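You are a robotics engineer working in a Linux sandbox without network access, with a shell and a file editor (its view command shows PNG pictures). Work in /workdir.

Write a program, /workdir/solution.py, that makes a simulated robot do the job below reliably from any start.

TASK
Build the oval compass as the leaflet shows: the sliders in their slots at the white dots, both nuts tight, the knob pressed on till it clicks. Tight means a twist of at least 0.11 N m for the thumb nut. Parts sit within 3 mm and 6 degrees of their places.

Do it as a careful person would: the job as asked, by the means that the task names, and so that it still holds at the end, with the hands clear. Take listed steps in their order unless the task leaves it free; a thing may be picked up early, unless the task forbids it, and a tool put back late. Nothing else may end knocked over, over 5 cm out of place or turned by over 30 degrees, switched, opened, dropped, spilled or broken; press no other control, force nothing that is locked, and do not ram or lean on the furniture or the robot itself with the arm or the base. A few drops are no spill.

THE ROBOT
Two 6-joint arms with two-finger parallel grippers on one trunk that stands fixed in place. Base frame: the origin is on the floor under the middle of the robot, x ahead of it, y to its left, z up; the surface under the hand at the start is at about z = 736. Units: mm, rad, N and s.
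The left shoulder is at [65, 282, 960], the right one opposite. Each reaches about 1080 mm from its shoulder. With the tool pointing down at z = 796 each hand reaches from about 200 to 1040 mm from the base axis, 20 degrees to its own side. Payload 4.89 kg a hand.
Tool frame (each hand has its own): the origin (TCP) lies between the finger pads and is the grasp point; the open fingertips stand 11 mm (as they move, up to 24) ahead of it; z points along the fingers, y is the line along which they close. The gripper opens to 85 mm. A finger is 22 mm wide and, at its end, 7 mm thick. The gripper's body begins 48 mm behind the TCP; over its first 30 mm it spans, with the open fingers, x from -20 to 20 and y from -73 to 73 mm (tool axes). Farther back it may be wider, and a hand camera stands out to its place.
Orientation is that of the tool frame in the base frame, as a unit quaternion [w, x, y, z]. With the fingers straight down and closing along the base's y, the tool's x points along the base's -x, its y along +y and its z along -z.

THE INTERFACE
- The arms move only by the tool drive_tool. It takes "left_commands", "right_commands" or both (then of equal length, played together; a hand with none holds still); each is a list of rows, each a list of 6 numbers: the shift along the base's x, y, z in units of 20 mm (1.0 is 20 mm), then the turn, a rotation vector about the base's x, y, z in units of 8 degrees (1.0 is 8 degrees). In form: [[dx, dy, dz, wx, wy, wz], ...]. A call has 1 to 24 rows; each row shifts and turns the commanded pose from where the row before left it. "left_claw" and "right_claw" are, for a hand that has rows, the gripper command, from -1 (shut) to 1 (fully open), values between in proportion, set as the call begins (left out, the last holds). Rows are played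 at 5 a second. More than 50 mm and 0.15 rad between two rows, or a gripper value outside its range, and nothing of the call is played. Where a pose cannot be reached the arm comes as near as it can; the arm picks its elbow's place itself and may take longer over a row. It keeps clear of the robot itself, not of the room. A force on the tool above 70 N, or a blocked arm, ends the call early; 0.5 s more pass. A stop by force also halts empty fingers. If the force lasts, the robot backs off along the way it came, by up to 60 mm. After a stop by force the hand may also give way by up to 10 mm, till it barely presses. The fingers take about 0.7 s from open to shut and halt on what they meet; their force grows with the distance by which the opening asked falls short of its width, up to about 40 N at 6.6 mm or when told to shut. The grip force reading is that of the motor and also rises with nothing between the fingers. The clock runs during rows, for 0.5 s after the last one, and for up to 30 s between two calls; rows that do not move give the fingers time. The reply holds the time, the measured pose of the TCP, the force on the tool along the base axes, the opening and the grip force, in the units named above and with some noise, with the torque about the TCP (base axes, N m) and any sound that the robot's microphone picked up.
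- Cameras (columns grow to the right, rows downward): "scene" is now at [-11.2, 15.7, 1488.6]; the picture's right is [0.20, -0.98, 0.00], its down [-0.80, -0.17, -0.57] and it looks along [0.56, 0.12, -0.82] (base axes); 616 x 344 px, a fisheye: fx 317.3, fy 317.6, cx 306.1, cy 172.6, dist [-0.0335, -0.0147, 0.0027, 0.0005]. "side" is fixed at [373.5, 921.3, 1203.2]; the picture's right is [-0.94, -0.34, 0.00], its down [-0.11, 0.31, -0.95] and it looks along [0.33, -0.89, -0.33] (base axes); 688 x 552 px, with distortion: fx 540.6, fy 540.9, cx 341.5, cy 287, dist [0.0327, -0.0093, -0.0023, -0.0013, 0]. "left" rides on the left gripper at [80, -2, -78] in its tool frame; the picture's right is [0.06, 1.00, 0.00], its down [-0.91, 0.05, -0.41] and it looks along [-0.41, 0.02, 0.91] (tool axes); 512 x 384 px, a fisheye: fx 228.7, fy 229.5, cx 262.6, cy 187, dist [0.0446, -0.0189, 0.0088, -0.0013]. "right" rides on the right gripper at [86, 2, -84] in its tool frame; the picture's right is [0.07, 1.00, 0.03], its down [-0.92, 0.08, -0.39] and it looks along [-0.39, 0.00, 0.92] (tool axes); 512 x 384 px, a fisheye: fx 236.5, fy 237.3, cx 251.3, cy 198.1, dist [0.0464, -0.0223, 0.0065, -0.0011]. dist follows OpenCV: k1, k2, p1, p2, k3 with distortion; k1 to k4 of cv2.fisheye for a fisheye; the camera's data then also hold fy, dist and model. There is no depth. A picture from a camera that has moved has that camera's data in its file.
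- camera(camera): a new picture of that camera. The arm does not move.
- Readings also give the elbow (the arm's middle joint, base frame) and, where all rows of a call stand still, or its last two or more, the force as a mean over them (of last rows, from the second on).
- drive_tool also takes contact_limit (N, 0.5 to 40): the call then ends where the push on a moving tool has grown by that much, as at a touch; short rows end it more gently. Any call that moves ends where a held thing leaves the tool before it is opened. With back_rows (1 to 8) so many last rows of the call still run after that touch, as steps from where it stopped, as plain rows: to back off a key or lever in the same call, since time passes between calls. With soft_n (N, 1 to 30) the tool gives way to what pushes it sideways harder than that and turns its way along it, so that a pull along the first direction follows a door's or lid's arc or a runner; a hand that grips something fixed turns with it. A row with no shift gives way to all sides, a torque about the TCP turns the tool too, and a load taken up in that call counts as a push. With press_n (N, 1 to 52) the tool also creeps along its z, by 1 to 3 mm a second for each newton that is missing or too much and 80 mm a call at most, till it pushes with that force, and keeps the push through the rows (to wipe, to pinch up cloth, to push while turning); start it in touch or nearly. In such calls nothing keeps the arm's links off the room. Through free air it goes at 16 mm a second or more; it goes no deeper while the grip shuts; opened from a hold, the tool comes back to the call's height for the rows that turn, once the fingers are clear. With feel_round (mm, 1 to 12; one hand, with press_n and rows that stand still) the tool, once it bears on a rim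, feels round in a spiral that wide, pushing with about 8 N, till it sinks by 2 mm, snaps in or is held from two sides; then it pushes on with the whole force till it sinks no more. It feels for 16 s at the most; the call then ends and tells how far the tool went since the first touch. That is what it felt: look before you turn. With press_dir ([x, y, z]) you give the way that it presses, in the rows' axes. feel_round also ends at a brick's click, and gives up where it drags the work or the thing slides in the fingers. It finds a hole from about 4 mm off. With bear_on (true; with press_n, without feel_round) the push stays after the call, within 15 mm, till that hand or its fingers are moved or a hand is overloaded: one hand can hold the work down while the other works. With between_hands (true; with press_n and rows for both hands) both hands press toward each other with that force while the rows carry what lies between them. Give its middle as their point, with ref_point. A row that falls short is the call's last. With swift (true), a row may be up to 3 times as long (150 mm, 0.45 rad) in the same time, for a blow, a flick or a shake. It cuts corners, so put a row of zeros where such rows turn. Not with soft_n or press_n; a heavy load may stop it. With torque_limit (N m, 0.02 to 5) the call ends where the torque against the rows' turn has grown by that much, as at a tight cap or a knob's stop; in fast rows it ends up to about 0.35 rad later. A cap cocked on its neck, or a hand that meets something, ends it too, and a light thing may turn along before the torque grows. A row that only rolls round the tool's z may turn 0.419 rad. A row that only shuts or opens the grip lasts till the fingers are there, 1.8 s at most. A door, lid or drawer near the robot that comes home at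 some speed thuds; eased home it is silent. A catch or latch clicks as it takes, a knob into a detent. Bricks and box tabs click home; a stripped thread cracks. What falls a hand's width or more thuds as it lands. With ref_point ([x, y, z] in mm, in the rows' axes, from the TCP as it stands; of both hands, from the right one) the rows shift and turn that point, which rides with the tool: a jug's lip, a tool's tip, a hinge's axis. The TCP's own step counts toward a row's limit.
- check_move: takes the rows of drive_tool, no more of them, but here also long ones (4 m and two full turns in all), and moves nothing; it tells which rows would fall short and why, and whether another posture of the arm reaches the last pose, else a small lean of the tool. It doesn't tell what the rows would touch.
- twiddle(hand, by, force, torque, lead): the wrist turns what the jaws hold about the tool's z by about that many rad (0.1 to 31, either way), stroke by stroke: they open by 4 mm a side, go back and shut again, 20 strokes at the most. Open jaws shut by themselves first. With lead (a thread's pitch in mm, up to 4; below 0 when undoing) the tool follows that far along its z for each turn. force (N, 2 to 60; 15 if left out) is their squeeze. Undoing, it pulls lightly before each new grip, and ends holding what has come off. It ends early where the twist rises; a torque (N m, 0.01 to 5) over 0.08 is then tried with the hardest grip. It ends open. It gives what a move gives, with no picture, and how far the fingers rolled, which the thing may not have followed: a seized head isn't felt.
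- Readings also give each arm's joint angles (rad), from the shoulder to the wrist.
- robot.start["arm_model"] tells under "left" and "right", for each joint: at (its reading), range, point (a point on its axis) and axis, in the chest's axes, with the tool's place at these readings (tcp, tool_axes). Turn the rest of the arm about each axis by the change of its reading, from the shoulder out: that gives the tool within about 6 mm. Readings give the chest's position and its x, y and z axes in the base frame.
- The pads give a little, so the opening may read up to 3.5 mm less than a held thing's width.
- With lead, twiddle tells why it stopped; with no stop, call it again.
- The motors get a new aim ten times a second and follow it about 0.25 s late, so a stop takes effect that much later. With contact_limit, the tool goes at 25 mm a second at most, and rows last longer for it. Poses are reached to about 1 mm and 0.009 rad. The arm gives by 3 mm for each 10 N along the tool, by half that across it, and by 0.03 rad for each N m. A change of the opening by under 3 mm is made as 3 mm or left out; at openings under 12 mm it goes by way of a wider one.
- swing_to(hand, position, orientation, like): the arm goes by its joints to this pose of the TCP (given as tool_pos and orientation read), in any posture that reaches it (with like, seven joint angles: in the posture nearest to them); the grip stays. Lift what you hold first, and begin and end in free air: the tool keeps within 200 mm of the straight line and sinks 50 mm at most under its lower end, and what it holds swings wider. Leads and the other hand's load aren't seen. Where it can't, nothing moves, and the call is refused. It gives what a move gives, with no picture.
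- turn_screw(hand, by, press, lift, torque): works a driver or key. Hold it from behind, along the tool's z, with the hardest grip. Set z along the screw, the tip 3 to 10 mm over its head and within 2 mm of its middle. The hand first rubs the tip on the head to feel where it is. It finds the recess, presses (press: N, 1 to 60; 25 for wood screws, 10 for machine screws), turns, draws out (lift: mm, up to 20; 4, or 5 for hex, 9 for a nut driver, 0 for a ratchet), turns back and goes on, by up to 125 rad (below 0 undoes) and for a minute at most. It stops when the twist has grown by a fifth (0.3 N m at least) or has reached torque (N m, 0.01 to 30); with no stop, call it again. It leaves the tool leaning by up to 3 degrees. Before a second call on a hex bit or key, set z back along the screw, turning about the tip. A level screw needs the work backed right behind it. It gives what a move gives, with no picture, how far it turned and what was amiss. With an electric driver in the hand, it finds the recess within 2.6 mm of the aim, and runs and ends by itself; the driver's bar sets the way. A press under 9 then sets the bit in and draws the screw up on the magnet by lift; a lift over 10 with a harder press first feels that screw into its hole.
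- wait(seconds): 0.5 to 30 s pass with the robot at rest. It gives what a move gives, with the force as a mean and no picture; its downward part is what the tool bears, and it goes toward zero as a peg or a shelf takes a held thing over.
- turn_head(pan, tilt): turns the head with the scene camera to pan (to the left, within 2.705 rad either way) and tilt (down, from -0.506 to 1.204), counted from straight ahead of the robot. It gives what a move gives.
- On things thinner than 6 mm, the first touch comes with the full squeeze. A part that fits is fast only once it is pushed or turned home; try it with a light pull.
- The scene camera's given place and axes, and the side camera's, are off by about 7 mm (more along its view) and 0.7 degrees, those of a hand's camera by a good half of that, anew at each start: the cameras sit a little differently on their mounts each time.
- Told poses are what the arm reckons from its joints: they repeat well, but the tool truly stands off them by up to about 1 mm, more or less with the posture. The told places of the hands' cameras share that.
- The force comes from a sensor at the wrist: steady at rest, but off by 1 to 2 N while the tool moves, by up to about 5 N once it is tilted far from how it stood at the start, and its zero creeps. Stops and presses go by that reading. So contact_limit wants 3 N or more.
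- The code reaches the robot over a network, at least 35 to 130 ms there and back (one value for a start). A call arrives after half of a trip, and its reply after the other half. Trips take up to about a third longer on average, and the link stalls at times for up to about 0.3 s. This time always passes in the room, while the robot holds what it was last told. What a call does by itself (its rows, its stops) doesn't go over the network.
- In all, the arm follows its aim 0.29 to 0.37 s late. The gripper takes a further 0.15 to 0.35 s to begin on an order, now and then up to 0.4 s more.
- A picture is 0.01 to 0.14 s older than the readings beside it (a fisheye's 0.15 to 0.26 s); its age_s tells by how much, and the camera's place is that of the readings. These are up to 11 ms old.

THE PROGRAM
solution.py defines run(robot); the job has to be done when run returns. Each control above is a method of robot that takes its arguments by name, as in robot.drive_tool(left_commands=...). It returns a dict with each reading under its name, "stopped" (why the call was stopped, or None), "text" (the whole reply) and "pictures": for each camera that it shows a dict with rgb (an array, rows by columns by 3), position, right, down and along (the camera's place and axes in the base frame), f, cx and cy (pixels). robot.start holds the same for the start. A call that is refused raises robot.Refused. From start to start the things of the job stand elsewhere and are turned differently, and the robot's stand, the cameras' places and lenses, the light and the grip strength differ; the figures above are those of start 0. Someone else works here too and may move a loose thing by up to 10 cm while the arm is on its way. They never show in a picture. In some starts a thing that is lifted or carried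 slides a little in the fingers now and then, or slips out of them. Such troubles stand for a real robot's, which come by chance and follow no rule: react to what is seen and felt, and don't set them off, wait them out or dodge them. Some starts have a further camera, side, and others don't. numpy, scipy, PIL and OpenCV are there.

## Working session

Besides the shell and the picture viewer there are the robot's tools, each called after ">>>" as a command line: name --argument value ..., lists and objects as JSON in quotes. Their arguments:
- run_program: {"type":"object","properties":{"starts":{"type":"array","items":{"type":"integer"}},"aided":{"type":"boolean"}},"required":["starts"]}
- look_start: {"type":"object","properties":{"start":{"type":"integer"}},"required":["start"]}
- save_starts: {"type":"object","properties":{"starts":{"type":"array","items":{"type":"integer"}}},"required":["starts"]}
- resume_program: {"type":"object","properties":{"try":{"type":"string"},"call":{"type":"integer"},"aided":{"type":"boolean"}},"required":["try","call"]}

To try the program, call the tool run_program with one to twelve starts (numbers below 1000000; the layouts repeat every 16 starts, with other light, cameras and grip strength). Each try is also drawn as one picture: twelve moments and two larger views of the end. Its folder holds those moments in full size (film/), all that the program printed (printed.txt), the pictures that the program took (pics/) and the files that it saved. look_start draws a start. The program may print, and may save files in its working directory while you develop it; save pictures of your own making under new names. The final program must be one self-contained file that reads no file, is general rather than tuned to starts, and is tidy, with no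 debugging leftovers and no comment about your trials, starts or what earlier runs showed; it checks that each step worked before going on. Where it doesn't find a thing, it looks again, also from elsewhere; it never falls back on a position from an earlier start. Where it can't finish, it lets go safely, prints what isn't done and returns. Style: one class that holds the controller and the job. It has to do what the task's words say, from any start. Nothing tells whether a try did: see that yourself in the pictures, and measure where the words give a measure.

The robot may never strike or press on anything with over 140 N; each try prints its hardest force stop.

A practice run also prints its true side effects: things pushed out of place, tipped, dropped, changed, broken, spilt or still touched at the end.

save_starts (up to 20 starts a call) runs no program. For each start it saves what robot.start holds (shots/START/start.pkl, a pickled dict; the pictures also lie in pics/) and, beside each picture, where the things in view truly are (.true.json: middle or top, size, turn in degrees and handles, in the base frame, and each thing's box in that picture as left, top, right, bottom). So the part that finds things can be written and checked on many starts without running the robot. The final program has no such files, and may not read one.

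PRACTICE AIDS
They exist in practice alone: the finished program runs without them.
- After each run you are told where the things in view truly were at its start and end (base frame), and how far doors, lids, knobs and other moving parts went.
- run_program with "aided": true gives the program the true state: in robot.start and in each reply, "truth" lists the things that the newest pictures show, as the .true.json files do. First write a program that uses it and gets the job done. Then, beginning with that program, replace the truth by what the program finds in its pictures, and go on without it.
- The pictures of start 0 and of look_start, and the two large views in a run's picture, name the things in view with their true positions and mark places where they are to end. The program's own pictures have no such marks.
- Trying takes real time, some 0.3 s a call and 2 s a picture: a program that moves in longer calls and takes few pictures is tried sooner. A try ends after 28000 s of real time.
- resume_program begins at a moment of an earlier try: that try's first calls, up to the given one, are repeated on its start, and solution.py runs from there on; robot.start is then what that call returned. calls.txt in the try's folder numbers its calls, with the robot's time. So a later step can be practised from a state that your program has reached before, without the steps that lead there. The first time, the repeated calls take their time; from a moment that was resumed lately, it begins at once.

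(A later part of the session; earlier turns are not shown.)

```bash
cd /workdir && sed -n 1,520p src/d_job.py
```

```text
# ---------------------------------------------------------------- the robot at work

STILL = [0.0] * 6
LEANS = (0, 180, *np.ravel(np.outer((12, 22, 30, 38, 46, 52, 60, 68, 90, 115, 150), (1, -1))))
SPOTS = np.array([shift(x, y, 0) for x in range(430, 781, 25) for y in range(-300, 301, 25)])
MID_TABLE = np.array([620.0, 0.0, 0.0])
LIFT = {"disc": 2, "pencil": 32}  # enough to slide the one and to draw the other from its holder
TIGHT_TWIST = 0.19  # N m: the 0.11 that the task asks for, and a margin
STROKE = 5.6  # rad
TRIES = 12


class CompassBuilder:
    """Works with one hand at a time. Heights count from the table top, as that hand reckons it.
    A step that finds something amiss raises RuntimeError and is then tried anew."""

    def __init__(self, robot):
        self.robot, self.state, self.hand = robot, robot.start, HANDS[0]
        self.table = dict.fromkeys(HANDS, TABLE_GUESS)
        self.mount = dict.fromkeys(HANDS, np.eye(4))
        self.eye = {hand: carry(inv(self.told_pose(hand)), robot.start["pictures"][hand]["position"])
                    for hand in HANDS}
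        self.table_tint, self.calibrated = {}, set()
        self.scale, self.surveys, self.look_alikes = 1.0, 0, []
        self.heights = np.zeros(CELLS.shape[:2], np.float32)
        self.parts = [
            SimpleNamespace(kind=kind, pose=None, seated=False, fast=False, misses=[], doubts=0)
            for kind in ("disc", "slider", "slider", "arm", "nut", "nut", "knob", "pencil")]
        self.disc, self.arm, self.knob, self.pencil = (self.parts[i] for i in (0, 3, 6, 7))
        self.sliders, self.nuts = self.parts[1:3], self.parts[4:6]
        self.held = self.grip = self.work_place = None
        self.clicked = self.retrying = False
        self.chance = np.random.default_rng(0)

    # ------------------------------------------------------------ moving

    def told_pose(self, hand):
        pose = shift(self.state[f"{hand}_tool_pos"])
        pose[:3, :3] = Rotation.from_quat(np.roll(self.state[f"{hand}_orientation"], -1)).as_matrix()
        return pose

    def pose(self):
        return raised(self.told_pose(self.hand), -self.table[self.hand])

    def reading(self, name):
        return self.state[f"{self.hand}_{name}"]

    def upright(self, place, roll=0.0):
        """The tool's pose at this place with the fingers straight down and this roll of the wrist."""
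        x, _, _, _ = wrist_axes(self.hand, place, -Z)
        return shift(place) @ turn(Z, heading(-x) - np.degrees(roll)) @ DOWN

    def drive(self, rows, gap=None, **limits):
        """Plays the rows; returns why they were stopped, if they were."""
        if gap is not None:
            limits[f"{self.hand}_claw"] = float(np.clip(gap / 42.5 - 1, -1, 1))
        for start in range(0, len(rows), 24):
            commands = {f"{self.hand}_commands": np.array(rows[start:start + 24], float).tolist()}
            self.state = self.robot.drive_tool(**commands, **limits)
            self.clicked |= any(sound in str(self.state.get("heard")) for sound in ("snap", "click"))
            if self.held:
                self.held.pose = self.pose() @ inv(self.grip.tool)
                if ("left the tool" in (self.state["stopped"] or "")
                        or self.reading("finger_gap") < 0.5 * self.grip.width):
                    lost, self.held = self.held, None
                    lost.pose = level(raised(lost.pose, -lost.pose[2, 3]))
                    raise RuntimeError(f"the {lost.kind} left the fingers")
            if self.state["stopped"]:
                return self.state["stopped"]
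        return None

    def move(self, *poses, step=40.0, **settings):
        """Moves along these poses, with a halt at each sharp corner."""
        rows = []
        for start, end in zip((self.pose(),) + poses, poses):
            leg = rows_between(self.hand, start, end, step)
            if rows and angle_between(np.array(rows[-1][:3]), np.array(leg[0][:3])) > 50:
                rows.append(STILL)
            rows += leg
        stopped = self.drive(rows + [STILL] * 2, **settings)
        if stopped or poses and self.off_by(poses[-1]) > 15:
            raise RuntimeError(f"a move ended early: {stopped or 'out of reach'}")

    def off_by(self, pose):
        """How far the fingertips are from where this pose has them; a degree counts as 1.2 mm."""
        error = inv(pose @ shift(0, 0, 30)) @ self.pose() @ shift(0, 0, 30)
        return max(length(error[:3, 3]), 70 * Rotation.from_matrix(error[:3, :3]).magnitude())

    def align(self, pose):
        """Goes exactly to a near pose. The arm ignores small steps, so it gets there by a hop."""
        for _ in range(3):
            if self.off_by(pose) > 0.45:
                self.move(raised(pose, 4) @ turn(Z, 1.6), pose)
        if self.off_by(pose) > 2:
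            raise RuntimeError("the arm does not reach its aim")

    def probe(self, pose, step=2.0):
        """Goes slowly towards a pose till the hand touches something; returns the way left."""
        self.drive(rows_between(self.hand, self.pose(), pose, step) + [STILL], contact_limit=4)
        return length(pose[:3, 3] - self.pose()[:3, 3])

    def rise(self, height, step=12.0):
        self.move(raised(self.pose(), height), step=step)

    def unload(self):
        """Takes a downward push off the work."""
        self.drive([[0, 0, max(self.reading("ft_force")[2], 0) / STIFFNESS / 20, 0, 0, 0]])

    def span(self, gap=None):
        """Points that span the hand and what it holds, in the tool frame."""
        points = hand_points(self.reading("finger_gap") if gap is None else gap)
        if self.held:
            points = np.vstack([points, carry(inv(self.grip.tool), self.filling(self.held.kind))])
        return points

    def lift_needed(self, poses, gap):
        """By how much each of these poses must rise for the hand and its load to have room."""
        depths = depths_in(self.obstacles(self.held), 10, poses, self.span(gap)).max(1)
        return depths + (10 if self.held else 20)

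    def travel(self, pose, gap=None):
        """Goes to a pose from above, over what stands on the way. A load is kept near the table."""
        start, step = self.pose(), 15.0 if self.held else 35.0
        poses = way(self.hand, start, pose, 4 * len(rows_between(self.hand, start, pose, step)))
        if self.held:
            margin = 80 if self.held is self.arm else 25
            poses = detour(self.hand, self.obstacles(self.held), margin, poses)
        lifts = np.maximum(self.lift_needed(poses, gap), -np.inf if self.held else 0)
        lifts[[0, -1]] = np.maximum(lifts[[0, -1]], 0)
        levels = ndimage.maximum_filter1d(poses[:, 2, 3] + lifts, 11)[::4]
        stops, marks = poses[::4], np.arange(len(levels))
        stops[:, 2, 3] = np.max(levels - 0.8 * step * np.abs(marks - marks[:, None]), axis=1)
        stops[:, :3, 3] -= overreach(self.hand, stops)
        self.move(*stops, pose, gap=gap, step=1.35 * step)

    def park(self):
        rest = shift(460, 540 * SIDE[self.hand], 280) @ DOWN
        if self.off_by(rest) > 10:
            self.travel(rest, gap=30)

    def use(self, hand):
        if hand != self.hand:
            self.park()
            self.hand = hand

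    def hand_for(self, place):
        """The hand at work, if it reaches this place; else the nearer one."""
        return max(HANDS, key=lambda hand: (hand in self.calibrated,
                                            hand == self.hand and reaches_down(hand, place),
                                            SIDE[hand] * place[1]))

    # ------------------------------------------------------------ what is where

    def bodies(self, kind, pose=np.eye(4)):
        return [carry(pose, body * self.scale) for body in BODIES[kind]]

    def placed(self, parts):
        return [body for part in parts if part and part.pose is not None
                for body in self.bodies(part.kind, part.pose)]

    def built_in(self, kind):
        return self.placed([part for part in self.parts if part.seated and part.kind == kind])

    def filling(self, kind):
        """Points all over a part, in its own frame."""
        corners = [body[::1 + len(body) // 40] for body in self.bodies(kind)]
        return np.vstack([c.mean(0) + (c - c.mean(0)) * (share, share, 1) for c in corners
                          for share in np.linspace(1, 0, 2 + int(np.ptp(c[:, 0]) / 30))])

    def middle(self, part):
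        return carry(part.pose, middle_of(part.kind) * self.scale)

    def on(self, part, place):
        """A place given on a part of scale 1, as a level pose over the table."""
        return level(part.pose @ resized(place, self.scale))

    def grounded(self, part, pose):
        """The part's pose when it is turned like this and touches the table at the origin."""
        attitude = resized(pose, 0)
        return raised(attitude, max(-np.vstack(self.bodies(part.kind, attitude))[:, 2].min(), 0))

    def radius(self, place):
        """How far a place lies from the disc's axis, at scale 1."""
        return length((place - self.disc.pose[:3, 3])[:2]) / self.scale

    def ground(self, place):
        """The height of the disc under this place, or else of the table."""
        radius = self.radius(place)
        height = DISC_TOP if radius < PLATFORM_RADIUS else SLOT_FLOOR if radius < DISC_RADIUS else 0
        return height * self.scale

    def perched(self, part):
        """Whether a small loose part lies on the disc or against it."""
        return part.kind in PERCHES and self.radius(self.middle(part)) < DISC_RADIUS + 15

    def obstacles(self, *left_out):
        return with_bodies(self.heights, self.placed(
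            [part for part in self.parts if all(part is not other for other in left_out)]))

    def chart(self, *views):
        """Takes what the views show into the map of heights."""
        seen = heights_seen(views, self.placed(self.parts))
        below = ((length(CELLS[..., :2] - views[-1].pose[:2, 3]) < 120)
                 & (sample(grow(views[-1].clear, -6), project(views[-1], CELLS)) > 0.5))
        self.heights = np.minimum(seen, np.maximum(self.heights, LOOSE_HEIGHT * below))

    def shift_assembly(self, disc_pose):
        motion = disc_pose @ inv(self.disc.pose)
        for part in self.parts:
            if part.seated or part is self.disc:
                part.pose = motion @ part.pose

    # ------------------------------------------------------------ looking round

    def settle(self, view):
        """Gives the view its camera's true pose, as far as that is known by now."""
        view.pose = raised(view.told, -self.table[view.hand]) @ self.mount[view.hand]
        return view

    def snap(self):
        view = read_picture(self.robot.camera(camera=self.hand)["pictures"][self.hand])
        view.hand = self.hand
        self.settle(view)
        pixels = np.dstack(np.mgrid[:view.rgb.shape[0], :view.rgb.shape[1]][::-1])
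        gripper = [carry(self.pose(), body) for body in gripper_bodies(self.reading("finger_gap"))]
        view.clear = ((length(pixels - view.centre) < 1.08 * view.focal[0])
                      & ~grow(draw(view, gripper), 2 if self.hand in self.calibrated else 10))
        view.clear[[0, -1]] = view.clear[:, [0, -1]] = False
        if self.hand not in self.table_tint:
            beneath = length(at_height(view, pixels, 0) - (650, view.pose[1, 3], 0)) < 190
            self.table_tint[self.hand] = np.median(view.tint[view.clear & beneath], 0)
        sort_colours(view, self.table_tint[self.hand])
        return view

    def look_at(self, point, attitude, distance, ray=(-0.1, 0, 1)):
        """A view of a point along a ray (in tool axes), with the hand in about this attitude. It
        backs off, and leans towards its shoulder, as far as room and reach make it."""
        towards = unit((LEFT_SHOULDER * (1, SIDE[self.hand], 1) - point) * (X + Y))
        choices = [(lean, more) for lean in range(0, 50, 4) for more in range(0, 160, 15)]
        poses = np.array([shift(point) @ turn(np.cross(Z, towards), lean) @ resized(attitude, 0)
                          @ shift(-self.eye[self.hand] - (distance + more) * unit(np.array(ray)))
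                          for lean, more in choices])
        gap = None if self.held else 30
        costs = np.dot(choices, (1, 0.25)) + 5 * np.maximum(self.lift_needed(poses, gap), 0)
        self.travel(poses[np.argmin(costs + 1e4 * ~in_reach(self.hand, poses, 0))], gap)
        return self.snap()

    def sweep(self):
        """Views of the whole table from both hands, from other places each time."""
        views = []
        for hand in sorted(HANDS, key=lambda other: other != self.hand):
            self.use(hand)
            for x, y, lean in ((570, 60, 0), (780, 70, 20), (780, 270, 20), (600, 270, 0)):
                dx, dy, yaw = self.chance.uniform(-40, 40, 3) * min(self.surveys, 1)
                place = shift(x + dx, (y + dy) * SIDE[hand], 230)
                self.travel(place @ turn(Z, yaw) @ turn(Y, -lean) @ DOWN, gap=5)
                views.append(self.snap())
        self.surveys += 1
        return views

    def survey(self):
        """Finds the disc and the loose parts anywhere on the table and maps what else is there."""
        views = self.sweep()
        disc = max(map(sight_disc, views), key=lambda found: found.score)
        if disc.score < 0.3:
            raise RuntimeError("the disc is not to be seen")
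        if not self.calibrated:
            self.scale = disc.scale
            self.disc.pose = self.work_place = shift(disc.place)
        self.shift_assembly(shift(disc.place - self.disc.pose[:3, 3]) @ self.disc.pose)
        disc_as_seen = self.placed([self.disc])
        if not self.calibrated:
            self.heights = heights_seen(views, disc_as_seen)
            self.calibrate(HANDS[int(disc.place[1] < 0)])
        views = [self.settle(view) for view in views]
        for kind in AREA:
            self.take_stock(views, kind)
        self.heights = heights_seen(views, disc_as_seen + self.placed(self.parts[1:]))

    def take_stock(self, views, kind):
        """Puts the loose parts of a kind where the views agree best on seeing one, the nearest to
        the disc first. One that is known to lie on the disc counts as seen, as it hardly shows."""
        loose = [part for part in self.parts if part.kind == kind and not part.seated]
        found = [sightings(view, kind, self.scale, self.built_in(kind)) for view in views]
        found.append([SimpleNamespace(score=1.0, pose=part.pose, place=self.middle(part))
                      for part in loose if part.pose is not None and self.perched(part)])
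        near, taken = 45 if kind == "arm" else 18, []

        def support(one):
            votes = [max([other.score ** 3 for other in seen if length(other.place - one.place) < near],
                         default=0) for seen in found]
            letdowns = [other == kind and length((one.place - place)[:2]) < 24
                        for other, place in self.look_alikes]
            return (one.score + sum(votes)) * 0.5 ** sum(letdowns)

        likely = [one for seen in found for one in seen if one.score > 0.4]
        for one in sorted(likely, key=support)[::-1]:
            if all(length((one.place - other.place)[:2]) > 24 for other in taken):
                taken.append(one)
        poses = sorted((one.pose for one in taken[:len(loose)]),
                       key=lambda pose: length((pose - self.disc.pose)[:2, 3]))
        for part, pose in itertools.zip_longest(loose, poses):
            part.pose = pose

    def calibrate(self, hand):
        """Learns on the disc's dots how this hand's camera sits, and the height of the table."""
        self.use(hand)
        centre, views = self.middle(self.disc), []
        for i in range(9):
            attitude = turn(carry(turn(Z, 137 * i), X), 20) @ self.upright(centre, 0.5 * i - 2)
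            ray = (0.22 * np.cos(2.1 * i) - 0.15, 0.4 * np.sin(2.1 * i), 1)
            views.append(self.look_at(centre, attitude, 180 + 20 * (i % 3), ray))
            found = sight_disc(views[-1])
            centre = found.place if found.score > 0.3 else centre
        self.shift_assembly(shift((centre - self.disc.pose[:3, 3]) * (X + Y)) @ self.disc.pose)
        mount, dots, agreement = fit_mount(views)
        if len(dots) == 0 or agreement < 0.7:
            raise RuntimeError("the views of the disc's dots do not agree")
        if len(dots) == len(DOTS):
            self.scale = np.sqrt(dots.var(0).sum() / DOTS.var(0).sum())
        self.mount[hand] = mount
        for other in {hand, *(set(HANDS) - self.calibrated)}:
            self.table[other] = dots[:, 2].mean() - DISC_TOP * self.scale
        rims = [sight_disc(self.settle(view)) for view in views]
        if len(dots) != len(DOTS) and not self.calibrated:
            self.scale = np.median([found.scale for found in rims if found.score > 0.2] + [self.scale])
        self.calibrated.add(hand)
        self.see_disc(views[-1])

    # ------------------------------------------------------------ measuring loose parts

    def fit(self, views, kind, pose, slack, **options):
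        holes = [hole * self.scale for hole in HOLES.get(kind, ())]
        return fit_pose(views, shape(kind, self.scale), pose, slack, holes, **options)

    def sight_part(self, view, part):
        """The patch near the part's last known place that looks most like it."""
        place = self.middle(part)
        found = [one for one in sightings(view, part.kind, self.scale, self.built_in(part.kind))
                 if one.score > 0.4 and length(one.place - place) < 170]
        return max(found, key=lambda one: one.score - length(one.place - place) / 300, default=None)

    def across(self, place, part):
        """An upright tool pose from which a long part shows from side to side of the picture."""
        pose = self.upright(place)
        return pose @ turn(-Z, wrap(heading(part.pose[:3, 0]) - heading(pose[:3, 1]), 180))

    def examine(self, part):
        """Measures how a loose part lies, from aslant and from above. Tells whether it is there.
        A small one that lies on the disc in no known way counts as missed already."""
        for side, roll in ((1, 0.0), (-1, -0.5), (1, 1.0)):
            views, seen = [], []
            for slant, distance in ((0.25 * side, 215), (0, 175 if part is self.arm else 150)):
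                place = self.middle(part)
                attitude = self.across(place, part) if part is self.arm else self.upright(place, roll)
                attitude = attitude @ spin(slant * X)
                views.append(self.look_at(place, attitude, distance, (-0.05, -slant, 1)))
                seen.append(self.sight_part(views[-1], part))
                part.pose = seen[-1].pose if seen[-1] else part.pose
            if not any(seen) and side < 0:
                break
            if all(seen) and self.measure(part, views, seen):
                self.chart(*views)
                return True
        lodged = all(seen) and self.perched(part)
        part.misses += [self.hand] * 2 * lodged
        return lodged

    def measure(self, part, views, seen):
        """Tries each way in which the part may lie against the views; keeps the one that fits best.
        It may lean or lie on something only if it is higher than it would be on the table."""
        def merit(fit):
            bore = sum(bore_evidence(view, fit[0], self.scale) for view in views if part is self.knob)
            return fit[1] + 0.05 * (fit[0][2, 2] > 0.9) + 0.5 * bore

        place, middle = seen[-1].place, middle_of(part.kind) * self.scale
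        lift = meeting_point([view.pose[:3, 3] for view in views], [one.place for one in seen])
        half_turn = shift(place) @ turn(Z, 180) @ shift(-place)
        guesses = seen[-1].guesses + [half_turn @ pose for pose in seen[-1].guesses
                                      if part is self.arm or abs(pose[2, 2]) < 0.9]
        fits = [self.fit(views, part.kind, guess, (6, 6, 0.1, 0, 0, 12)) for guess in guesses]
        if max(match for _, match in fits) < (0.95 if part is self.arm else 0.65):
            for guess in guesses:
                pose, match = self.fit(views, part.kind, shift(lift - carry(guess, middle)) @ guess,
                                       (6, 6, 6, 15, 15, 12), reaches=(9, 6, 4, 3, 2, 2))
                if (carry(pose, middle) - carry(guess, middle))[2] > 2.5:
                    fits.append((pose, match - 0.05))
        pose, match = max(fits, key=merit)
        part.pose = pose if match > 0.45 else part.pose
        return match > 0.45

    def see_held(self, view):
        """Measures how the part sits between the fingers, where it may have slid or turned. They
        can hide all of the pencil."""
        part, pivot = self.held, self.pose() @ shift(0, 0, 20)
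        lean, twist = 1.5 if part.kind in ("nut", "knob") else 6, 15 if part.kind == "slider" else 0.5
        near, far = (4, 2, 2), (12, 9, 6, 4, 2, 2)
        fits = [self.fit([view], part.kind, raised(part.pose, -slid), (1, 1, 8, 0, lean, twist),
                         pivot=pivot, reaches=reaches)
                for slid, reaches in ((0, near), (0, far), (9, far))]
        pose, match = max(fits, key=lambda fit: fit[1] + 0.08 * (fit is fits[0]))
        if match > 0.6:
            part.pose, self.grip.tool = pose, inv(pose) @ self.pose()
        elif part.doubts < 2 and part is not self.pencil:
            part.doubts += 1
            raise RuntimeError(f"the {part.kind} does not sit in the fingers as it was taken")

    # ------------------------------------------------------------ measuring the compass

    def see_disc(self, view):
        """Measures the disc's place on its rim, and its heading on the dots while they show."""
        found = sight_disc(view)
        if found.score < 0.2:
            return False
        self.shift_assembly(shift(found.place - self.disc.pose[:3, 3]) @ self.disc.pose)
        pose, match = self.fit([view], "disc", self.disc.pose, (5, 5, 0, 0, 0, 0),
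                               hidden=self.placed([self.held, self.arm]))
        dots = at_height(view, sight_dots(view, pose[:3, 3]), DISC_TOP * self.scale)
        self.shift_assembly(pose if self.arm.seated else fit_dots(pose, dots, self.scale))
        return match > 0.4

    def see_slider(self, view, slider, seat):
        """Measures a slider in its slot, on its neck and stud."""
        offsets = np.arange(-44, 45, 2)
        poses = np.array([self.on(self.disc, seat @ shift(x, 0, 0)) for x in offsets])
        necks = carry_each(poses, block([(12, 2), (6, 2)], NECK_TOP, NECK_TOP) * self.scale)
        votes = sample(view.masks["slider"][0], project(view, necks)).mean(1)
        guess = poses[np.argmax(votes - 1e-3 * np.abs(offsets))]
        slider.pose, match = fit_pose([view], self.bodies("slider")[1:], guess, (5, 0.5, 0, 0, 0, 1),
                                      pivot=guess)
        return match > 0.45

    def sight_arm(self, view):
        """Of all poses that the studs let the arm take on the disc, the one most like the view."""
        def count(kind, poses, points):
            pixels = project(view, carry_each(poses, self.scale * np.array(points)))
            return sample(view.masks[kind][0] & view.clear, pixels).sum(1)

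        def best(poses):
            votes = count("arm", poses, within) - count("arm", poses, around)
            for nut, x in zip(self.nuts, STUD_HOLES):
                votes += nut.fast * count("nut", poses, circle(10, ARM_TOP + NUT_TOP, x))
            return poses[np.argmax(votes - 0.1 * length((poses - self.arm.pose)[:, :3, 3]))]

        within = [(x, y, ARM_TOP) for x in range(-82, 83, 4) for y in (-8, 8)]
        around = along_loop(block([(88, 14)], ARM_TOP, ARM_TOP)[[0, 2, 6, 4]], 4)[0]
        swings = np.array([resized(swung(angle), self.scale) for angle in range(-36, 54, 3)])
        rough = best((self.disc.pose @ twists(2)[:, None] @ swings).reshape(-1, 4, 4))
        return best(rough @ [shift(x, y, 0) for x in range(-16, 17) for y in range(-2, 3)])

    def see_arm(self, view):
        """Measures the arm on its studs, and with it the parts that it carries and links. Its free
        end may droop a little."""
        riders = [(part, inv(self.arm.pose) @ part.pose) for part in self.parts[4:] if part.seated]
        guess, hidden = self.sight_arm(view), self.placed([self.held])
        covers = [body for part, mount in riders for body in self.bodies(part.kind, guess @ mount)]
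        holes = [] if self.pencil.seated else [HOLES["arm"][-1] * self.scale]
        pivot = guess @ shift(STUD_HOLES[1] * self.scale, 0, 0)
        pose, match = fit_pose([view], self.bodies("arm"), guess, (6, 6, 0.3, 0, 2, 6), holes,
                               hidden + covers, (9, 6, 4, 3, 2), pivot)
        if match < 0.4:
            return False
        self.arm.pose = pose
        for part, mount in riders:
            part.pose = level(pose @ mount)
        studs = [self.on(self.arm, shift(x, 0, 0)) for x in STUD_HOLES]
        for i, nut in enumerate(self.nuts):
            if nut.seated:
                pose, match = self.fit([view], "nut", nut.pose, (3, 3, 0, 0, 0, 0), hidden=hidden)
                if match > 0.5 and length((pose - studs[i])[:2, 3]) < 4:
                    studs[i] = nut.pose = pose
                elif nut.fast and not self.held:
                    return False
        spokes = [(stud - self.disc.pose)[:3, 3] for stud in studs]
        bearing = heading(np.cross(Z, spokes[0]) + spokes[1])
        self.disc.pose = shift(self.disc.pose[:3, 3]) @ turn(Z, bearing)
        for slider, seat, stud in zip(self.sliders, SLIDER_SEATS, studs):
            slider.pose = self.on(self.disc, seat)
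            slider.pose[:2, 3] = stud[:2, 3]
        return True

    def inspect(self, place, attitude=None):
        """Looks down on a place on the disc and measures what has been built so far."""
        for tries in range(4):
            point = self.on(self.disc, place)[:3, 3]
            if self.arm.seated or not self.held:
                attitude = self.across(point, self.arm) if self.arm.seated else self.upright(point)
                anew = tries > 0 or self.retrying
                attitude = attitude @ turn(Z, anew * self.chance.uniform(-30, 30))
            view = self.look_at(point, attitude, (145 if self.held else 165) + 30 * tries)
            if self.see_disc(view) and length(self.on(self.disc, place)[:3, 3] - point) < 20:
                if not self.arm.seated or self.see_arm(view):
                    return view
        raise RuntimeError("the compass does not look as it should")

    def check(self, place):
        """Inspects a place on the disc with a hand that can also work there."""
        self.use(self.hand_for(self.on(self.disc, place)[:3, 3]))
        return self.inspect(place)

    def confirm(self, part, place):
        """Checks that a part stands at its place on the arm."""
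        for back in (35, 0):
            view = self.check(ARM_SEAT @ place @ shift(-back * np.sign(place[0, 3]), 0, 0))
            if self.fit([view], part.kind, part.pose, (2, 2, 1, 2, 2, 0))[1] > 0.5:
                return
        part.seated = False
        raise RuntimeError(f"the {part.kind} is not in its place")

    def slider_errors(self):
        """How far each slider stands from its dots."""
        return [length((slider.pose - self.on(self.disc, seat))[:2, 3]) if slider.seated else np.inf
                for slider, seat in zip(self.sliders, SLIDER_SEATS)]

    # ------------------------------------------------------------ choosing grips and places

    def grips(self, part, pose):
        """Every way to take the part when it lies in this pose."""
        poses = [pose @ turn(Z, twist) for twist in range(0, 180, SYMMETRY[part.kind])]
```

```bash
cd /workdir && sed -n 520,1040p src/d_job.py | head -c 29500
```

```text
        poses = [pose @ turn(Z, twist) for twist in range(0, 180, SYMMETRY[part.kind])]
        slope = pose[2, 1]
        if part is self.arm and abs(slope) > 0.1:
            poses += [raised(pose @ spin(-np.arcsin(slope) * X), -11 * self.scale * abs(slope))]
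        ways = itertools.product(poses, HOLDS[part.kind], LEANS)
        return [grip for grip in (self.grip_on(part, *one) for one in ways) if grip]

    def grip_on(self, part, pose, hold, lean):
        """The grip with this hold and lean, if there is room for it: the tool's pose in the part's
        frame, and how the part rests once it is put down. A grip from its underside can only lay
        it down; any other can stand it up."""
        canted = turn(Z, hold.angle) @ turn(Y, hold.cant)
        tips = shift(hold.point * self.scale) @ canted @ turn(Y, lean) @ DOWN
        stands = abs(lean) < 80
        lying = RESTS[part.kind][:2][-1]
        rest = self.grounded(part, turn(Z, hold.angle) @ inv(canted) if stands else lying)
        frames, width = (pose @ tips, rest @ tips), hold.width * self.scale
        if any(frame[2, 2] > -0.3 or abs(frame[2, 1]) > 0.4 for frame in frames):
            return None
        floors = (1.2 + (part is not self.disc) * self.ground(frames[0][:3, 3]),
                  hold.floor * self.scale if stands else 1.0)
        depth = min(hold.depth, *((frame[2, 3] - floor - np.abs(frame[2, :2]) @ (11, width / 2 + 12))
                                  / -frame[2, 2] for frame, floor in zip(frames, floors)))
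        tool = tips @ shift(0, 0, depth - tip_length(width))
        bite = depth + np.abs(turn(Y, lean + hold.cant)[::2, 2]) @ hold.face
        if bite < 2 or not clears_table(np.array([pose, rest]) @ tool):
            return None
        cost = (hold.cost + 0.5 * (hold.depth - depth) + 2 * max(5 - bite, 0) + 10 * (lean != 0)
                + 40 * abs(frames[0][2, 1]) + 0.15 * max(abs(lean), angle_between(frames[0][:3, 2], -Z))
                + (0 if stands else 10 if self.perched(part) else 120 if abs(pose[2, 2]) < 0.5 else 60))
        true = stands if part is self.pencil else part.pose[2, 2] > 0.997 and lean == hold.cant == 0
        return SimpleNamespace(pose=pose, tool=tool, rest=rest, width=width, gap=width + hold.play,
                               cost=cost, true=true and not self.perched(part))

    def choose_grip(self, part, seat, change_cost):
        """The best hand and grip. The grip is `direct` if it can take the part to its seat at once."""
        grips, heights, choices = self.grips(part, part.pose), self.obstacles(part), []
        tools = np.array([grip.pose @ grip.tool for grip in grips])
        seats = np.zeros((0, 4, 4)) if seat is None else seat @ twists(SYMMETRY[part.kind])
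        for hand in HANDS if grips else ():
            costs = (effort(hand, heights, tools, grips[0].gap) + change_cost * (hand != self.hand)
                     + 30 * (hand not in self.calibrated) + 8 * part.misses.count(hand)
                     + self.chance.uniform(0, 8 * len(part.misses), len(grips)))
            for cost, grip in zip(costs, grips):
                if cost < np.inf:
                    direct = grip.true and in_reach(hand, seats @ grip.tool).any()
                    choices.append((cost + grip.cost + 50 * (not direct), hand, grip, direct))
        if not choices:
            part.pose = part.pose if part is self.disc or self.perched(part) else None
            part.misses.append(self.hand)
            raise RuntimeError(f"no hand can take the {part.kind} as it lies")
        _, hand, grip, direct = min(choices, key=first)
        grip.direct = direct
        return hand, grip

    def best_twist(self, seat):
        """Of the turns with which the held part fills its seat, the one that suits the hand best."""
        choices = twists(SYMMETRY[self.held.kind])
        heights = self.obstacles(self.held, self.disc, self.arm, *self.sliders)
        costs = effort(self.hand, heights, seat @ choices @ self.grip.tool, self.grip.gap)
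        return choices[costs.argmin()]

    def free_spot(self):
        """The best pose in which to put the held part down: clear of all else and of the compass
        and, if it is to lie, turned so that the next grip can stand it up."""
        part, grip = self.held, self.grip
        rest = self.grounded(part, grip.pose) if part is self.pencil else grip.rest
        spots = (SPOTS[:, None] @ twists(30)).reshape(-1, 4, 4)
        poses = spots @ rest
        heights, ring = self.obstacles(part), circle(DISC_RADIUS + 8, DISC_TOP) * self.scale
        lane = np.vstack([carry(self.disc.pose, ring), carry(self.work_place, ring)])
        reserved = [lane] + self.bodies("arm", self.work_place @ resized(ARM_SEAT, self.scale))
        costs = crowding(with_bodies(heights, reserved), np.diag([1, 1, 0, 1]) @ poses,
                         self.filling(part.kind)[::3], (15, 30, 50))
        costs += 0.02 * length((poses - part.pose)[:, :2, 3])
        costs += 0.01 * length((poses - self.work_place)[:, :2, 3])
        costs += sum(8 * ~reaches_down(hand, poses[:, :3, 3] + 25 * X) for hand in HANDS)
        if rest[2, 2] < 0.9:
            tools = [one.pose @ one.tool for one in self.grips(part, rest) if one.rest[2, 2] > 0.9]
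            costs += sum(20 / len(tools) * ~in_reach(self.hand, spots @ tool) for tool in tools)
            costs += 0.04 * length(poses[:, :3, 3] - MID_TABLE)
        best = np.argsort(costs + 1e4 * ~in_reach(self.hand, poses @ grip.tool))[:300]
        costs = costs[best] + effort(self.hand, heights, poses[best] @ grip.tool, grip.gap)
        return poses[best[costs.argmin()]]

    def movable(self):
        """The parts that can be set aside, the arm first."""
        parts = (self.arm, self.knob, *self.nuts, *self.sliders)
        return [part for part in parts if part.pose is not None]

    def in_the_way(self, part, poses):
        """For each of these poses of the disc: whether a part hinders sliding it or building there."""
        points, centres = carry(part.pose, self.filling(part.kind)), poses[:, :3, 3]
        ends = (poses @ resized(ARM_SEAT @ shift(PENCIL_HOLE, 0, 0), self.scale))[:, :3, 3]
        from_rim = passing_distance(points, self.disc.pose[:3, 3], centres) - DISC_RADIUS * self.scale
        return (from_rim < 12) | (passing_distance(points, centres, ends) < 28)

    def hinders(self, part):
        return self.in_the_way(part, self.work_place[None])[0]

    def best_work_place(self):
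        """The disc's best pose for building: both hands must reach all of it, and there must be room
        on its way there, round it, round the arm's end and for the circling camera."""
        start = self.disc.pose
        poses = np.vstack([[start], *(SPOTS[:, None] @ resized(start, 0) @ twists(30))])
        heights, changes = self.obstacles(self.disc, *self.movable()), poses - start
        ground = np.vstack([circle(r, 0, count=r // 4) for r in (20, 50, 80)]) * self.scale
        end = carry(ARM_SEAT, circle(20, 0, PENCIL_HOLE, 6)) * (X + Y) * self.scale
        room = np.vstack([ground, end, circle(150, 100, count=24)])
        costs = crowding(heights, poses, room, (15, 30, 50))
        for share in np.linspace(0.2, 1, 5):
            costs += 3 * crowding(heights, start + share * changes * (0, 0, 0, 1), ground, (0,))
        corners = carry_each(poses, np.vstack([circle(80, 0, count=8), end.mean(0)]))
        corners[1:] += 15 * X
        costs += sum(300 * ~reaches_down(hand, corners).all(1) for hand in HANDS)
        costs += sum(25 * self.in_the_way(part, poses) for part in self.movable())
        costs += 0.4 * np.maximum(np.abs(poses[:, 1, 3]) - 160, 0)
        costs[1:] += 20 + 0.03 * length(changes[1:, :3, 3]) + 3 * length(changes[1:, :3, 0])
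        return poses[costs.argmin()]

    # ------------------------------------------------------------ picking and placing

    def find(self, part, seat=None):
        """Measures the part with the hand that suits it best; returns that hand's best grip."""
        hand, change_cost = None, 6
        for _ in range(6):
            if part.pose is None:
                self.survey()
                continue
            place = self.middle(part)
            hand = hand or self.hand_for(place)
            if hand not in self.calibrated:
                self.calibrate(hand)
            self.use(hand)
            if part is self.disc:
                self.chart(self.inspect(np.eye(4)))
            elif not self.examine(part):
                self.look_alikes.append((part.kind, place))
                part.pose = hand = None
                continue
            elif len(part.misses) > 1 and part.kind in PERCHES:
                self.shove(part)
                continue
            hand, grip = self.choose_grip(part, seat, change_cost)
            if hand == self.hand:
                return grip
            change_cost += 30
        raise RuntimeError(f"the {part.kind} is not to be found")

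    def plan_shove(self, part, attitude):
        """A shove along the x of this attitude, off the disc and down its steps: what speaks
        against it, and the poses of the tool."""
        points, heights = carry(part.pose, self.filling(part.kind)), self.obstacles(part)
        middle, ahead = (points.min(0) + points.max(0)) / 2, attitude[:3, 0]
        distance = next(far for far in itertools.count(56, 4)
                        if self.radius(middle + far * ahead) > DISC_RADIUS + 45)
        motions = np.array([shift(far * ahead) for far in range(0, distance, 4)])
        behind = middle - (((middle - points) @ ahead).max() + 16) * ahead
        starts = shift(behind[:2], tip_length(4)) @ attitude @ twists(180) @ DOWN
        tools = motions @ starts[np.abs(roll_of(self.hand, starts)).argmin()]
        lifts = depths_in(heights, 5, tools, hand_points(4)).max(1) + 1.5
        tools[:, 2, 3] += lifts
        cost = (crowding(heights, motions, points[::3] + 2 * Z).sum() / 4 + distance / 10
                + crowding(heights, motions[-1:], points[::3] * (X + Y), (10, 25, 40))[0]
                + length(middle + distance * ahead - MID_TABLE) / 10
                + 10 * max(lifts.max() - middle[2], 0) + self.chance.uniform(0, 10))
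        return cost if in_reach(self.hand, tools).all() else np.inf, tools

    def shove(self, part):
        """Pushes a part that cannot be taken where it lies towards free table, as far as it goes."""
        part.misses.clear()
        cost, tools = min((self.plan_shove(part, attitude) for attitude in twists(15)), key=first)
        if cost < np.inf:
            self.travel(raised(tools[0], 30), gap=4)
            self.probe(tools[0], 3.0)
            with suppress(RuntimeError):
                self.move(*tools[1:], step=5, contact_limit=10)
            self.rise(30)
            part.pose = shift((self.pose() - tools[0])[:2, 3], 0) @ part.pose

    def grasp(self, part, grip):
        """Comes down round the part and closes on it."""
        pose = grip.pose @ grip.tool
        top = np.vstack(self.placed([part]))[:, 2].max()
        above = raised(pose, max(top + 12 - carry(pose, tip_length(grip.gap) * Z)[2], 22))
        part.misses.append(self.hand)
        self.travel(above, grip.gap)
        if part is self.disc:
            self.align(above)
        if self.probe(pose, 3.0) > 3.5:
            raise RuntimeError(f"the fingers met something on their way to the {part.kind}")
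        self.drive([STILL] * 2, gap=0)
        if not -3.5 < self.reading("finger_gap") - grip.width < 4:
            raise RuntimeError(f"the jaws did not close on the {part.kind}")
        part.misses.clear()
        grip.tool = grip.tool @ shift((inv(pose) @ self.pose())[:3, 3] * (X + Z))

    def pick(self, part, grip):
        self.grasp(part, grip)
        self.held, self.grip = part, grip
        self.rise(LIFT.get(part.kind, 12), step=6.0)

    def let_go(self, play=10.0):
        """Opens the jaws a little and draws the hand up, clear of the part."""
        tall, self.held = self.held is self.pencil, None
        self.drive([STILL] * 2, gap=self.reading("finger_gap") + play)
        self.rise(55 if tall else 30)

    def put_down(self):
        """Sets what the hand holds on a free spot of the table, upright if the grip allows it. The
        pencil goes back into its holder if it came from there."""
        part, grip = self.held, self.grip
        spot = grip.pose if part is self.pencil and grip.pose[2, 2] > 0.9 else self.free_spot()
        self.travel(raised(spot @ grip.tool, LIFT.get(part.kind, 12)))
        self.probe(raised(spot @ grip.tool, -6))
        self.let_go(grip.gap - grip.width)
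        part.pose = spot

    def set_aside(self, part):
        """Moves a loose part to a free spot, if a closer look shows it in the way of the compass."""
        grip = self.find(part)
        if self.hinders(part):
            self.pick(part, grip)
            self.put_down()

    def fetch(self, part, seat):
        """Takes the part in a grip that can seat it, by way of the table where it has to."""
        for _ in range(5):
            grip = self.find(part, seat)
            self.pick(part, grip)
            if grip.direct:
                return
            self.put_down()
        raise RuntimeError(f"the {part.kind} does not come to stand where it can be taken")

    def insert(self, aim, depth):
        """Lowers the held part from `depth` over its seat, where the tool is at `aim`, and tells
        whether it went in. On a stud it feels for the hole; elsewhere a push would tip the disc."""
        on_stud = self.held.kind in ("arm", "nut", "knob")
        self.travel(raised(aim, depth + 20))
        if self.probe(raised(aim, depth + 4), 4.0) > 3:
            raise RuntimeError(f"something lies on the {self.held.kind}'s place")
        self.align(raised(aim, depth + 4))
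        self.probe(raised(aim, -6 if on_stud else -0.5), 1.5)
        for search in ({}, {"feel_round": 4}) if on_stud else ():
            if 3.5 < (self.pose() - aim)[2, 3] < depth + 3:
                self.drive([STILL] * 4, press_n=8, **search)
                self.unload()
        return -4.5 < (self.pose() - aim)[2, 3] < 3.5

    def install(self, part, seat_of, viewpoint, depth):
        """Fetches the part, measures both it and the compass anew and lowers it into its seat,
        which `seat_of` gives by the newest measures."""
        self.fetch(part, seat_of())
        twist = self.best_twist(seat_of())
        for tries in range(3):
            self.see_held(self.inspect(viewpoint, seat_of() @ twist @ self.grip.tool))
            aside = shift(self.chance.uniform(-0.6, 0.6, 2) * tries, 0)
            self.clicked = False
            if self.insert(aside @ seat_of() @ twist @ self.grip.tool, depth * self.scale):
                return
        raise RuntimeError(f"the {part.kind} does not go into its place")

    def nudge(self, part, pose, tips, width):
        """Takes a built-in part with the fingertips at this place on it and slides it to a pose."""
        tools = resized(tips, self.scale) @ twists(180) @ DOWN @ shift(0, 0, -tip_length(width))
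        tool = tools[np.abs(roll_of(self.hand, pose @ tools)).argmin()]
        start = shift(part.pose[:2, 3], pose[2, 3]) @ resized(level(part.pose), 0)
        grip = SimpleNamespace(pose=start, tool=tool, width=width * self.scale, gap=width + 10)
        self.grasp(part, grip)
        self.probe(pose @ inv(start) @ self.pose())
        self.let_go()
        part.pose = pose

    # ------------------------------------------------------------ the leaflet's steps

    def lay_out_disc(self):
        """Brings the disc to where both hands can work on it, and calibrates their cameras there."""
        if not self.movable():
            self.survey()
        if self.arm.pose is None:
            self.find(self.arm)
        waiting = list(HANDS)
        for _ in range(16):
            self.work_place = self.best_work_place()
            hindrances = [part for part in self.movable() if self.hinders(part)]
            if hindrances:
                self.set_aside(hindrances[0])
            elif not np.allclose(self.work_place, self.disc.pose):
                self.slide_disc()
            elif waiting:
                self.calibrate(waiting.pop(waiting.index(self.hand) if self.hand in waiting else 0))
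            else:
                return
        raise RuntimeError("the disc does not come to lie where it can be built on")

    def slide_disc(self):
        """Slides the disc to the work place and turns it there, as far as one grip can take it, and
        lays it flat before letting go."""
        expected = carry(self.disc.pose, DOTS)
        grip = self.find(self.disc)
        if length(carry(self.disc.pose, DOTS) - expected).max() > 8:
            return
        start, shares = self.disc.pose, np.linspace(0, 1, 13)[1:]
        shove, yaw = (self.work_place - start)[:3, 3], heading((inv(start) @ self.work_place)[:3, 0])
        poses = ([shift(share * shove) @ start for share in shares]
                 + [shift(shove) @ start @ turn(Z, share * yaw) for share in shares if abs(yaw) > 5])
        self.pick(self.disc, grip)
        tools = (raised(pose @ grip.tool, LIFT["disc"]) for pose in poses)
        tools = itertools.takewhile(lambda tool: in_reach(self.hand, tool, 0), tools)
        self.move(*tools, step=5, contact_limit=8)
        self.probe(raised(self.pose(), -5), 1.5)
        self.drive([STILL] * 6, press_n=20)
        self.unload()
        self.let_go(grip.gap - grip.width)
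        self.chart(self.inspect(np.eye(4)))

    def fit_slider(self, index):
        slider, seat = self.sliders[index], SLIDER_SEATS[index]
        run_in = SLOT_ENTRY - length(seat[:2, 3])
        if not slider.seated:
            self.install(slider, lambda: self.on(self.disc, seat @ shift(run_in, 0, 0)),
                         shift(10, -10, DISC_TOP), DISC_TOP - SLOT_FLOOR)
            self.held, slider.seated = None, True
            self.drive([STILL] * 2, gap=STUD_WIDTH + 8)
            self.drive([STILL] * 2, gap=0)
            self.probe(shift(-run_in * self.scale * self.on(self.disc, seat)[:3, 0]) @ self.pose(), 3.0)
            self.let_go()
        for tries in range(4):
            views = (self.check(seat @ shift(x, 0, 0)) for x in (-12, 15))
            if (not any(self.see_slider(view, slider, seat) for view in views)
                    or self.slider_errors()[index] > (run_in - 5) * self.scale and tries > 0):
                slider.seated = False
                raise RuntimeError("the slider is not in its slot")
            if self.slider_errors()[index] < 0.8 + 0.2 * tries:
                return
            self.nudge(slider, self.on(self.disc, seat), shift(0, 0, 12) @ turn(Z, 90), STUD_WIDTH)
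        raise RuntimeError("the slider does not stay at its dots")

    def fit_arm(self):
        def seat():
            near, far = (self.on(slider, shift(0, 0, NECK_TOP))[:3, 3] for slider in self.sliders)
            return (shift((near + far) / 2) @ turn(Z, heading(far - near))
                    @ shift(-np.mean(STUD_HOLES) * self.scale, 0, 0))

        if not self.arm.seated:
            if self.retrying:
                self.set_aside(self.arm)
                self.fit_slider(0)
                self.fit_slider(1)
            self.install(self.arm, seat, shift(10, -15, DISC_TOP), STUD_TOP - NECK_TOP)
            self.arm.seated = True
            self.let_go()
        self.true_up()

    def true_up(self):
        """Checks that the sliders stand at their dots, and swings the arm till they do."""
        for tries in range(4):
            self.check(ARM_SEAT @ shift(-10, 0, ARM_TOP))
            if max(self.slider_errors()) < 1.2 + 0.25 * tries:
                return
            height, width = (15, KNOB_WIDTH) if self.knob.seated else (9, STUD_WIDTH)
            riders = [(part, inv(self.arm.pose) @ part.pose) for part in self.parts[4:] if part.seated]
            self.nudge(self.arm, self.on(self.disc, ARM_SEAT), shift(PIN, 0, height), width)
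            for part, mount in riders:
                part.pose = self.arm.pose @ mount
        raise RuntimeError("the sliders do not stay at their dots")

    def fit_nut(self, index):
        nut, place = self.nuts[index], shift(STUD_HOLES[index], 0, ARM_TOP + THREAD_LENGTH)
        if not nut.seated:
            self.install(nut, lambda: self.on(self.arm, place), ARM_SEAT @ place,
                         STUD_TOP - NECK_TOP - ARM_TOP - THREAD_LENGTH)
            self.held, nut.seated, nut.turns = None, True, 0.0
            self.count_turns(nut, 0.0)
        elif not nut.fast:
            self.confirm(nut, place)
            self.travel(raised(self.round_nut(nut, 0.0), 22), NUT_WIDTH * self.scale + 10)
            if self.probe(self.round_nut(nut, 0.0)) > 3:
                raise RuntimeError("the fingers met something on their way to the nut")
        if not nut.fast:
            self.run_down(nut)
            self.let_go(8)
        self.true_up()

    def count_turns(self, nut, angle):
        """Follows the nut along its thread as it is turned by this angle."""
        nut.turns += angle / (2 * np.pi)
        left = np.clip(THREAD_LENGTH - nut.turns * THREAD_PITCH, 0, THREAD_LENGTH)
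        nut.pose = shift(nut.pose[:2, 3], (ARM_SEAT[2, 3] + ARM_TOP + left) * self.scale)

    def round_nut(self, nut, roll):
        """The tool's pose with the fingers round the nut's head."""
        return self.upright(nut.pose[:3, 3] + (5.5 + tip_length(NUT_WIDTH)) * Z, roll)

    def take_nut(self, nut, roll):
        """Opens round the nut, rolls the wrist to this angle and centres it on the nut."""
        self.unload()
        rows = rolling(roll - roll_of(self.hand, self.pose()))
        self.drive([STILL] + rows, gap=NUT_WIDTH * self.scale + 8)
        self.align(self.round_nut(nut, roll))

    def stroke(self, nut, angle, twist):
        """Turns the nut by an angle, or till it resists with this twist; tells whether it did. A
        push on it keeps the disc from turning along."""
        width = NUT_WIDTH * self.scale
        self.take_nut(nut, -angle / 2)
        stopped = self.drive([STILL] + rolling(angle), gap=width - 3.5, press_n=8, torque_limit=twist)
        if self.reading("finger_gap") < width - 2.5:
            raise RuntimeError("the jaws did not close on the nut")
        self.count_turns(nut, roll_of(self.hand, self.pose()) + angle / 2)
        return bool(stopped)

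    def tighten(self, nut):
        """Turns on in small steps; tells whether the twist at the wrist got high enough."""
        self.take_nut(nut, -1.0)
        self.drive([STILL] * 5, gap=0, press_n=15)
        slack = self.reading("moment")[2]
        for _ in range(20):
            self.drive(rolling(0.035))
            if self.reading("moment")[2] - max(slack, 0) > TIGHT_TWIST:
                self.unload()
                return True
        return False

    def run_down(self, nut):
        """Screws the nut tight. One that binds before it is down is screwed back for a new start."""
        if not any(self.stroke(nut, STROKE, 0.1) and self.tighten(nut) for _ in range(12)):
            raise RuntimeError("the nut does not get tight")
        if nut.turns * THREAD_PITCH < 0.5 * THREAD_LENGTH:
            for _ in range(int(nut.turns * 2 * np.pi / STROKE) + 1):
                self.stroke(nut, -STROKE, 0.5)
            nut.turns = max(nut.turns, 0.0)
            raise RuntimeError("the nut binds before it is down")
        nut.fast = True

    def fit_knob(self):
        place = shift(PIN, 0, ARM_TOP)
        if not self.knob.seated:
            self.install(self.knob, lambda: self.on(self.arm, place), ARM_SEAT @ place,
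                         PIN_TOP - ARM_TOP)
            self.knob.seated = True
            self.let_go()
            self.knob.pose = self.on(self.arm, place)
        for _ in range(3):
            if not self.knob.fast:
                self.confirm(self.knob, place)
                self.press_knob()
        self.true_up()

    def press_knob(self):
        """Presses on the knob with shut fingers, harder each time, till it clicks."""
        top = self.upright(self.on(self.knob, shift(0, 0, KNOB_TOP))[:3, 3] + tip_length(0) * Z)
        self.travel(raised(top, 14), gap=0)
        self.align(raised(top, 8))
        if not 0.5 < self.probe(raised(top, -5), 1.5) < 10:
            raise RuntimeError("the knob is not on its pin")
        for force in (20, 30, 40, 52):
            if not self.clicked:
                self.drive([STILL] * 6, press_n=force)
        self.unload()
        self.rise(25)
        self.knob.fast = self.clicked

    def fit_pencil(self):
        place = shift(PENCIL_HOLE, 0, ARM_TOP - COLLAR_FOOT)
        if not self.pencil.seated:
            self.install(self.pencil, lambda: self.on(self.arm, place),
                         ARM_SEAT @ shift(40, 0, ARM_TOP), COLLAR_FOOT)
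            self.pencil.seated = True
            self.let_go()
            self.pencil.pose = self.on(self.arm, place)
        self.confirm(self.pencil, shift(PENCIL_HOLE - 15, 0, ARM_TOP))
        self.true_up()

    # ------------------------------------------------------------ the job

    def recover(self):
        """Leaves the hand empty and clear of the work."""
        if self.held and self.held is not self.disc:
            self.put_down()
        else:
            self.let_go()

    def attempt(self, name, step, *arguments):
        """Tries a step till it works, with a new look round now and then; tells whether it did."""
        for tries in range(TRIES + 1):
            self.retrying = tries > 0
            try:
                if self.retrying:
                    self.recover()
                if tries % 5 == 4 and step != self.park:
                    self.survey()
                if tries < TRIES:
                    step(*arguments)
                    return True
            except (RuntimeError, self.robot.Refused) as trouble:
                print(f"{name}: {trouble}")
        return False

    def build(self):
        steps = [("disc", self.lay_out_disc), ("first slider", self.fit_slider, 0),
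                 ("second slider", self.fit_slider, 1), ("arm", self.fit_arm),
                 ("first nut", self.fit_nut, 0), ("second nut", self.fit_nut, 1),
                 ("knob", self.fit_knob), ("pencil", self.fit_pencil)]
        self.attempt("making room", self.park)
        self.hand = HANDS[1]
        while steps and self.attempt(*steps[0]):
            del steps[0]
        self.attempt("hands clear", self.park)
        undone = [step[0] for step in steps] or ["the knob's click"] * (not self.knob.fast)
        print("Not done: " + ", ".join(undone) if undone else "The compass is built.")


def run(robot):
    CompassBuilder(robot).build()
```

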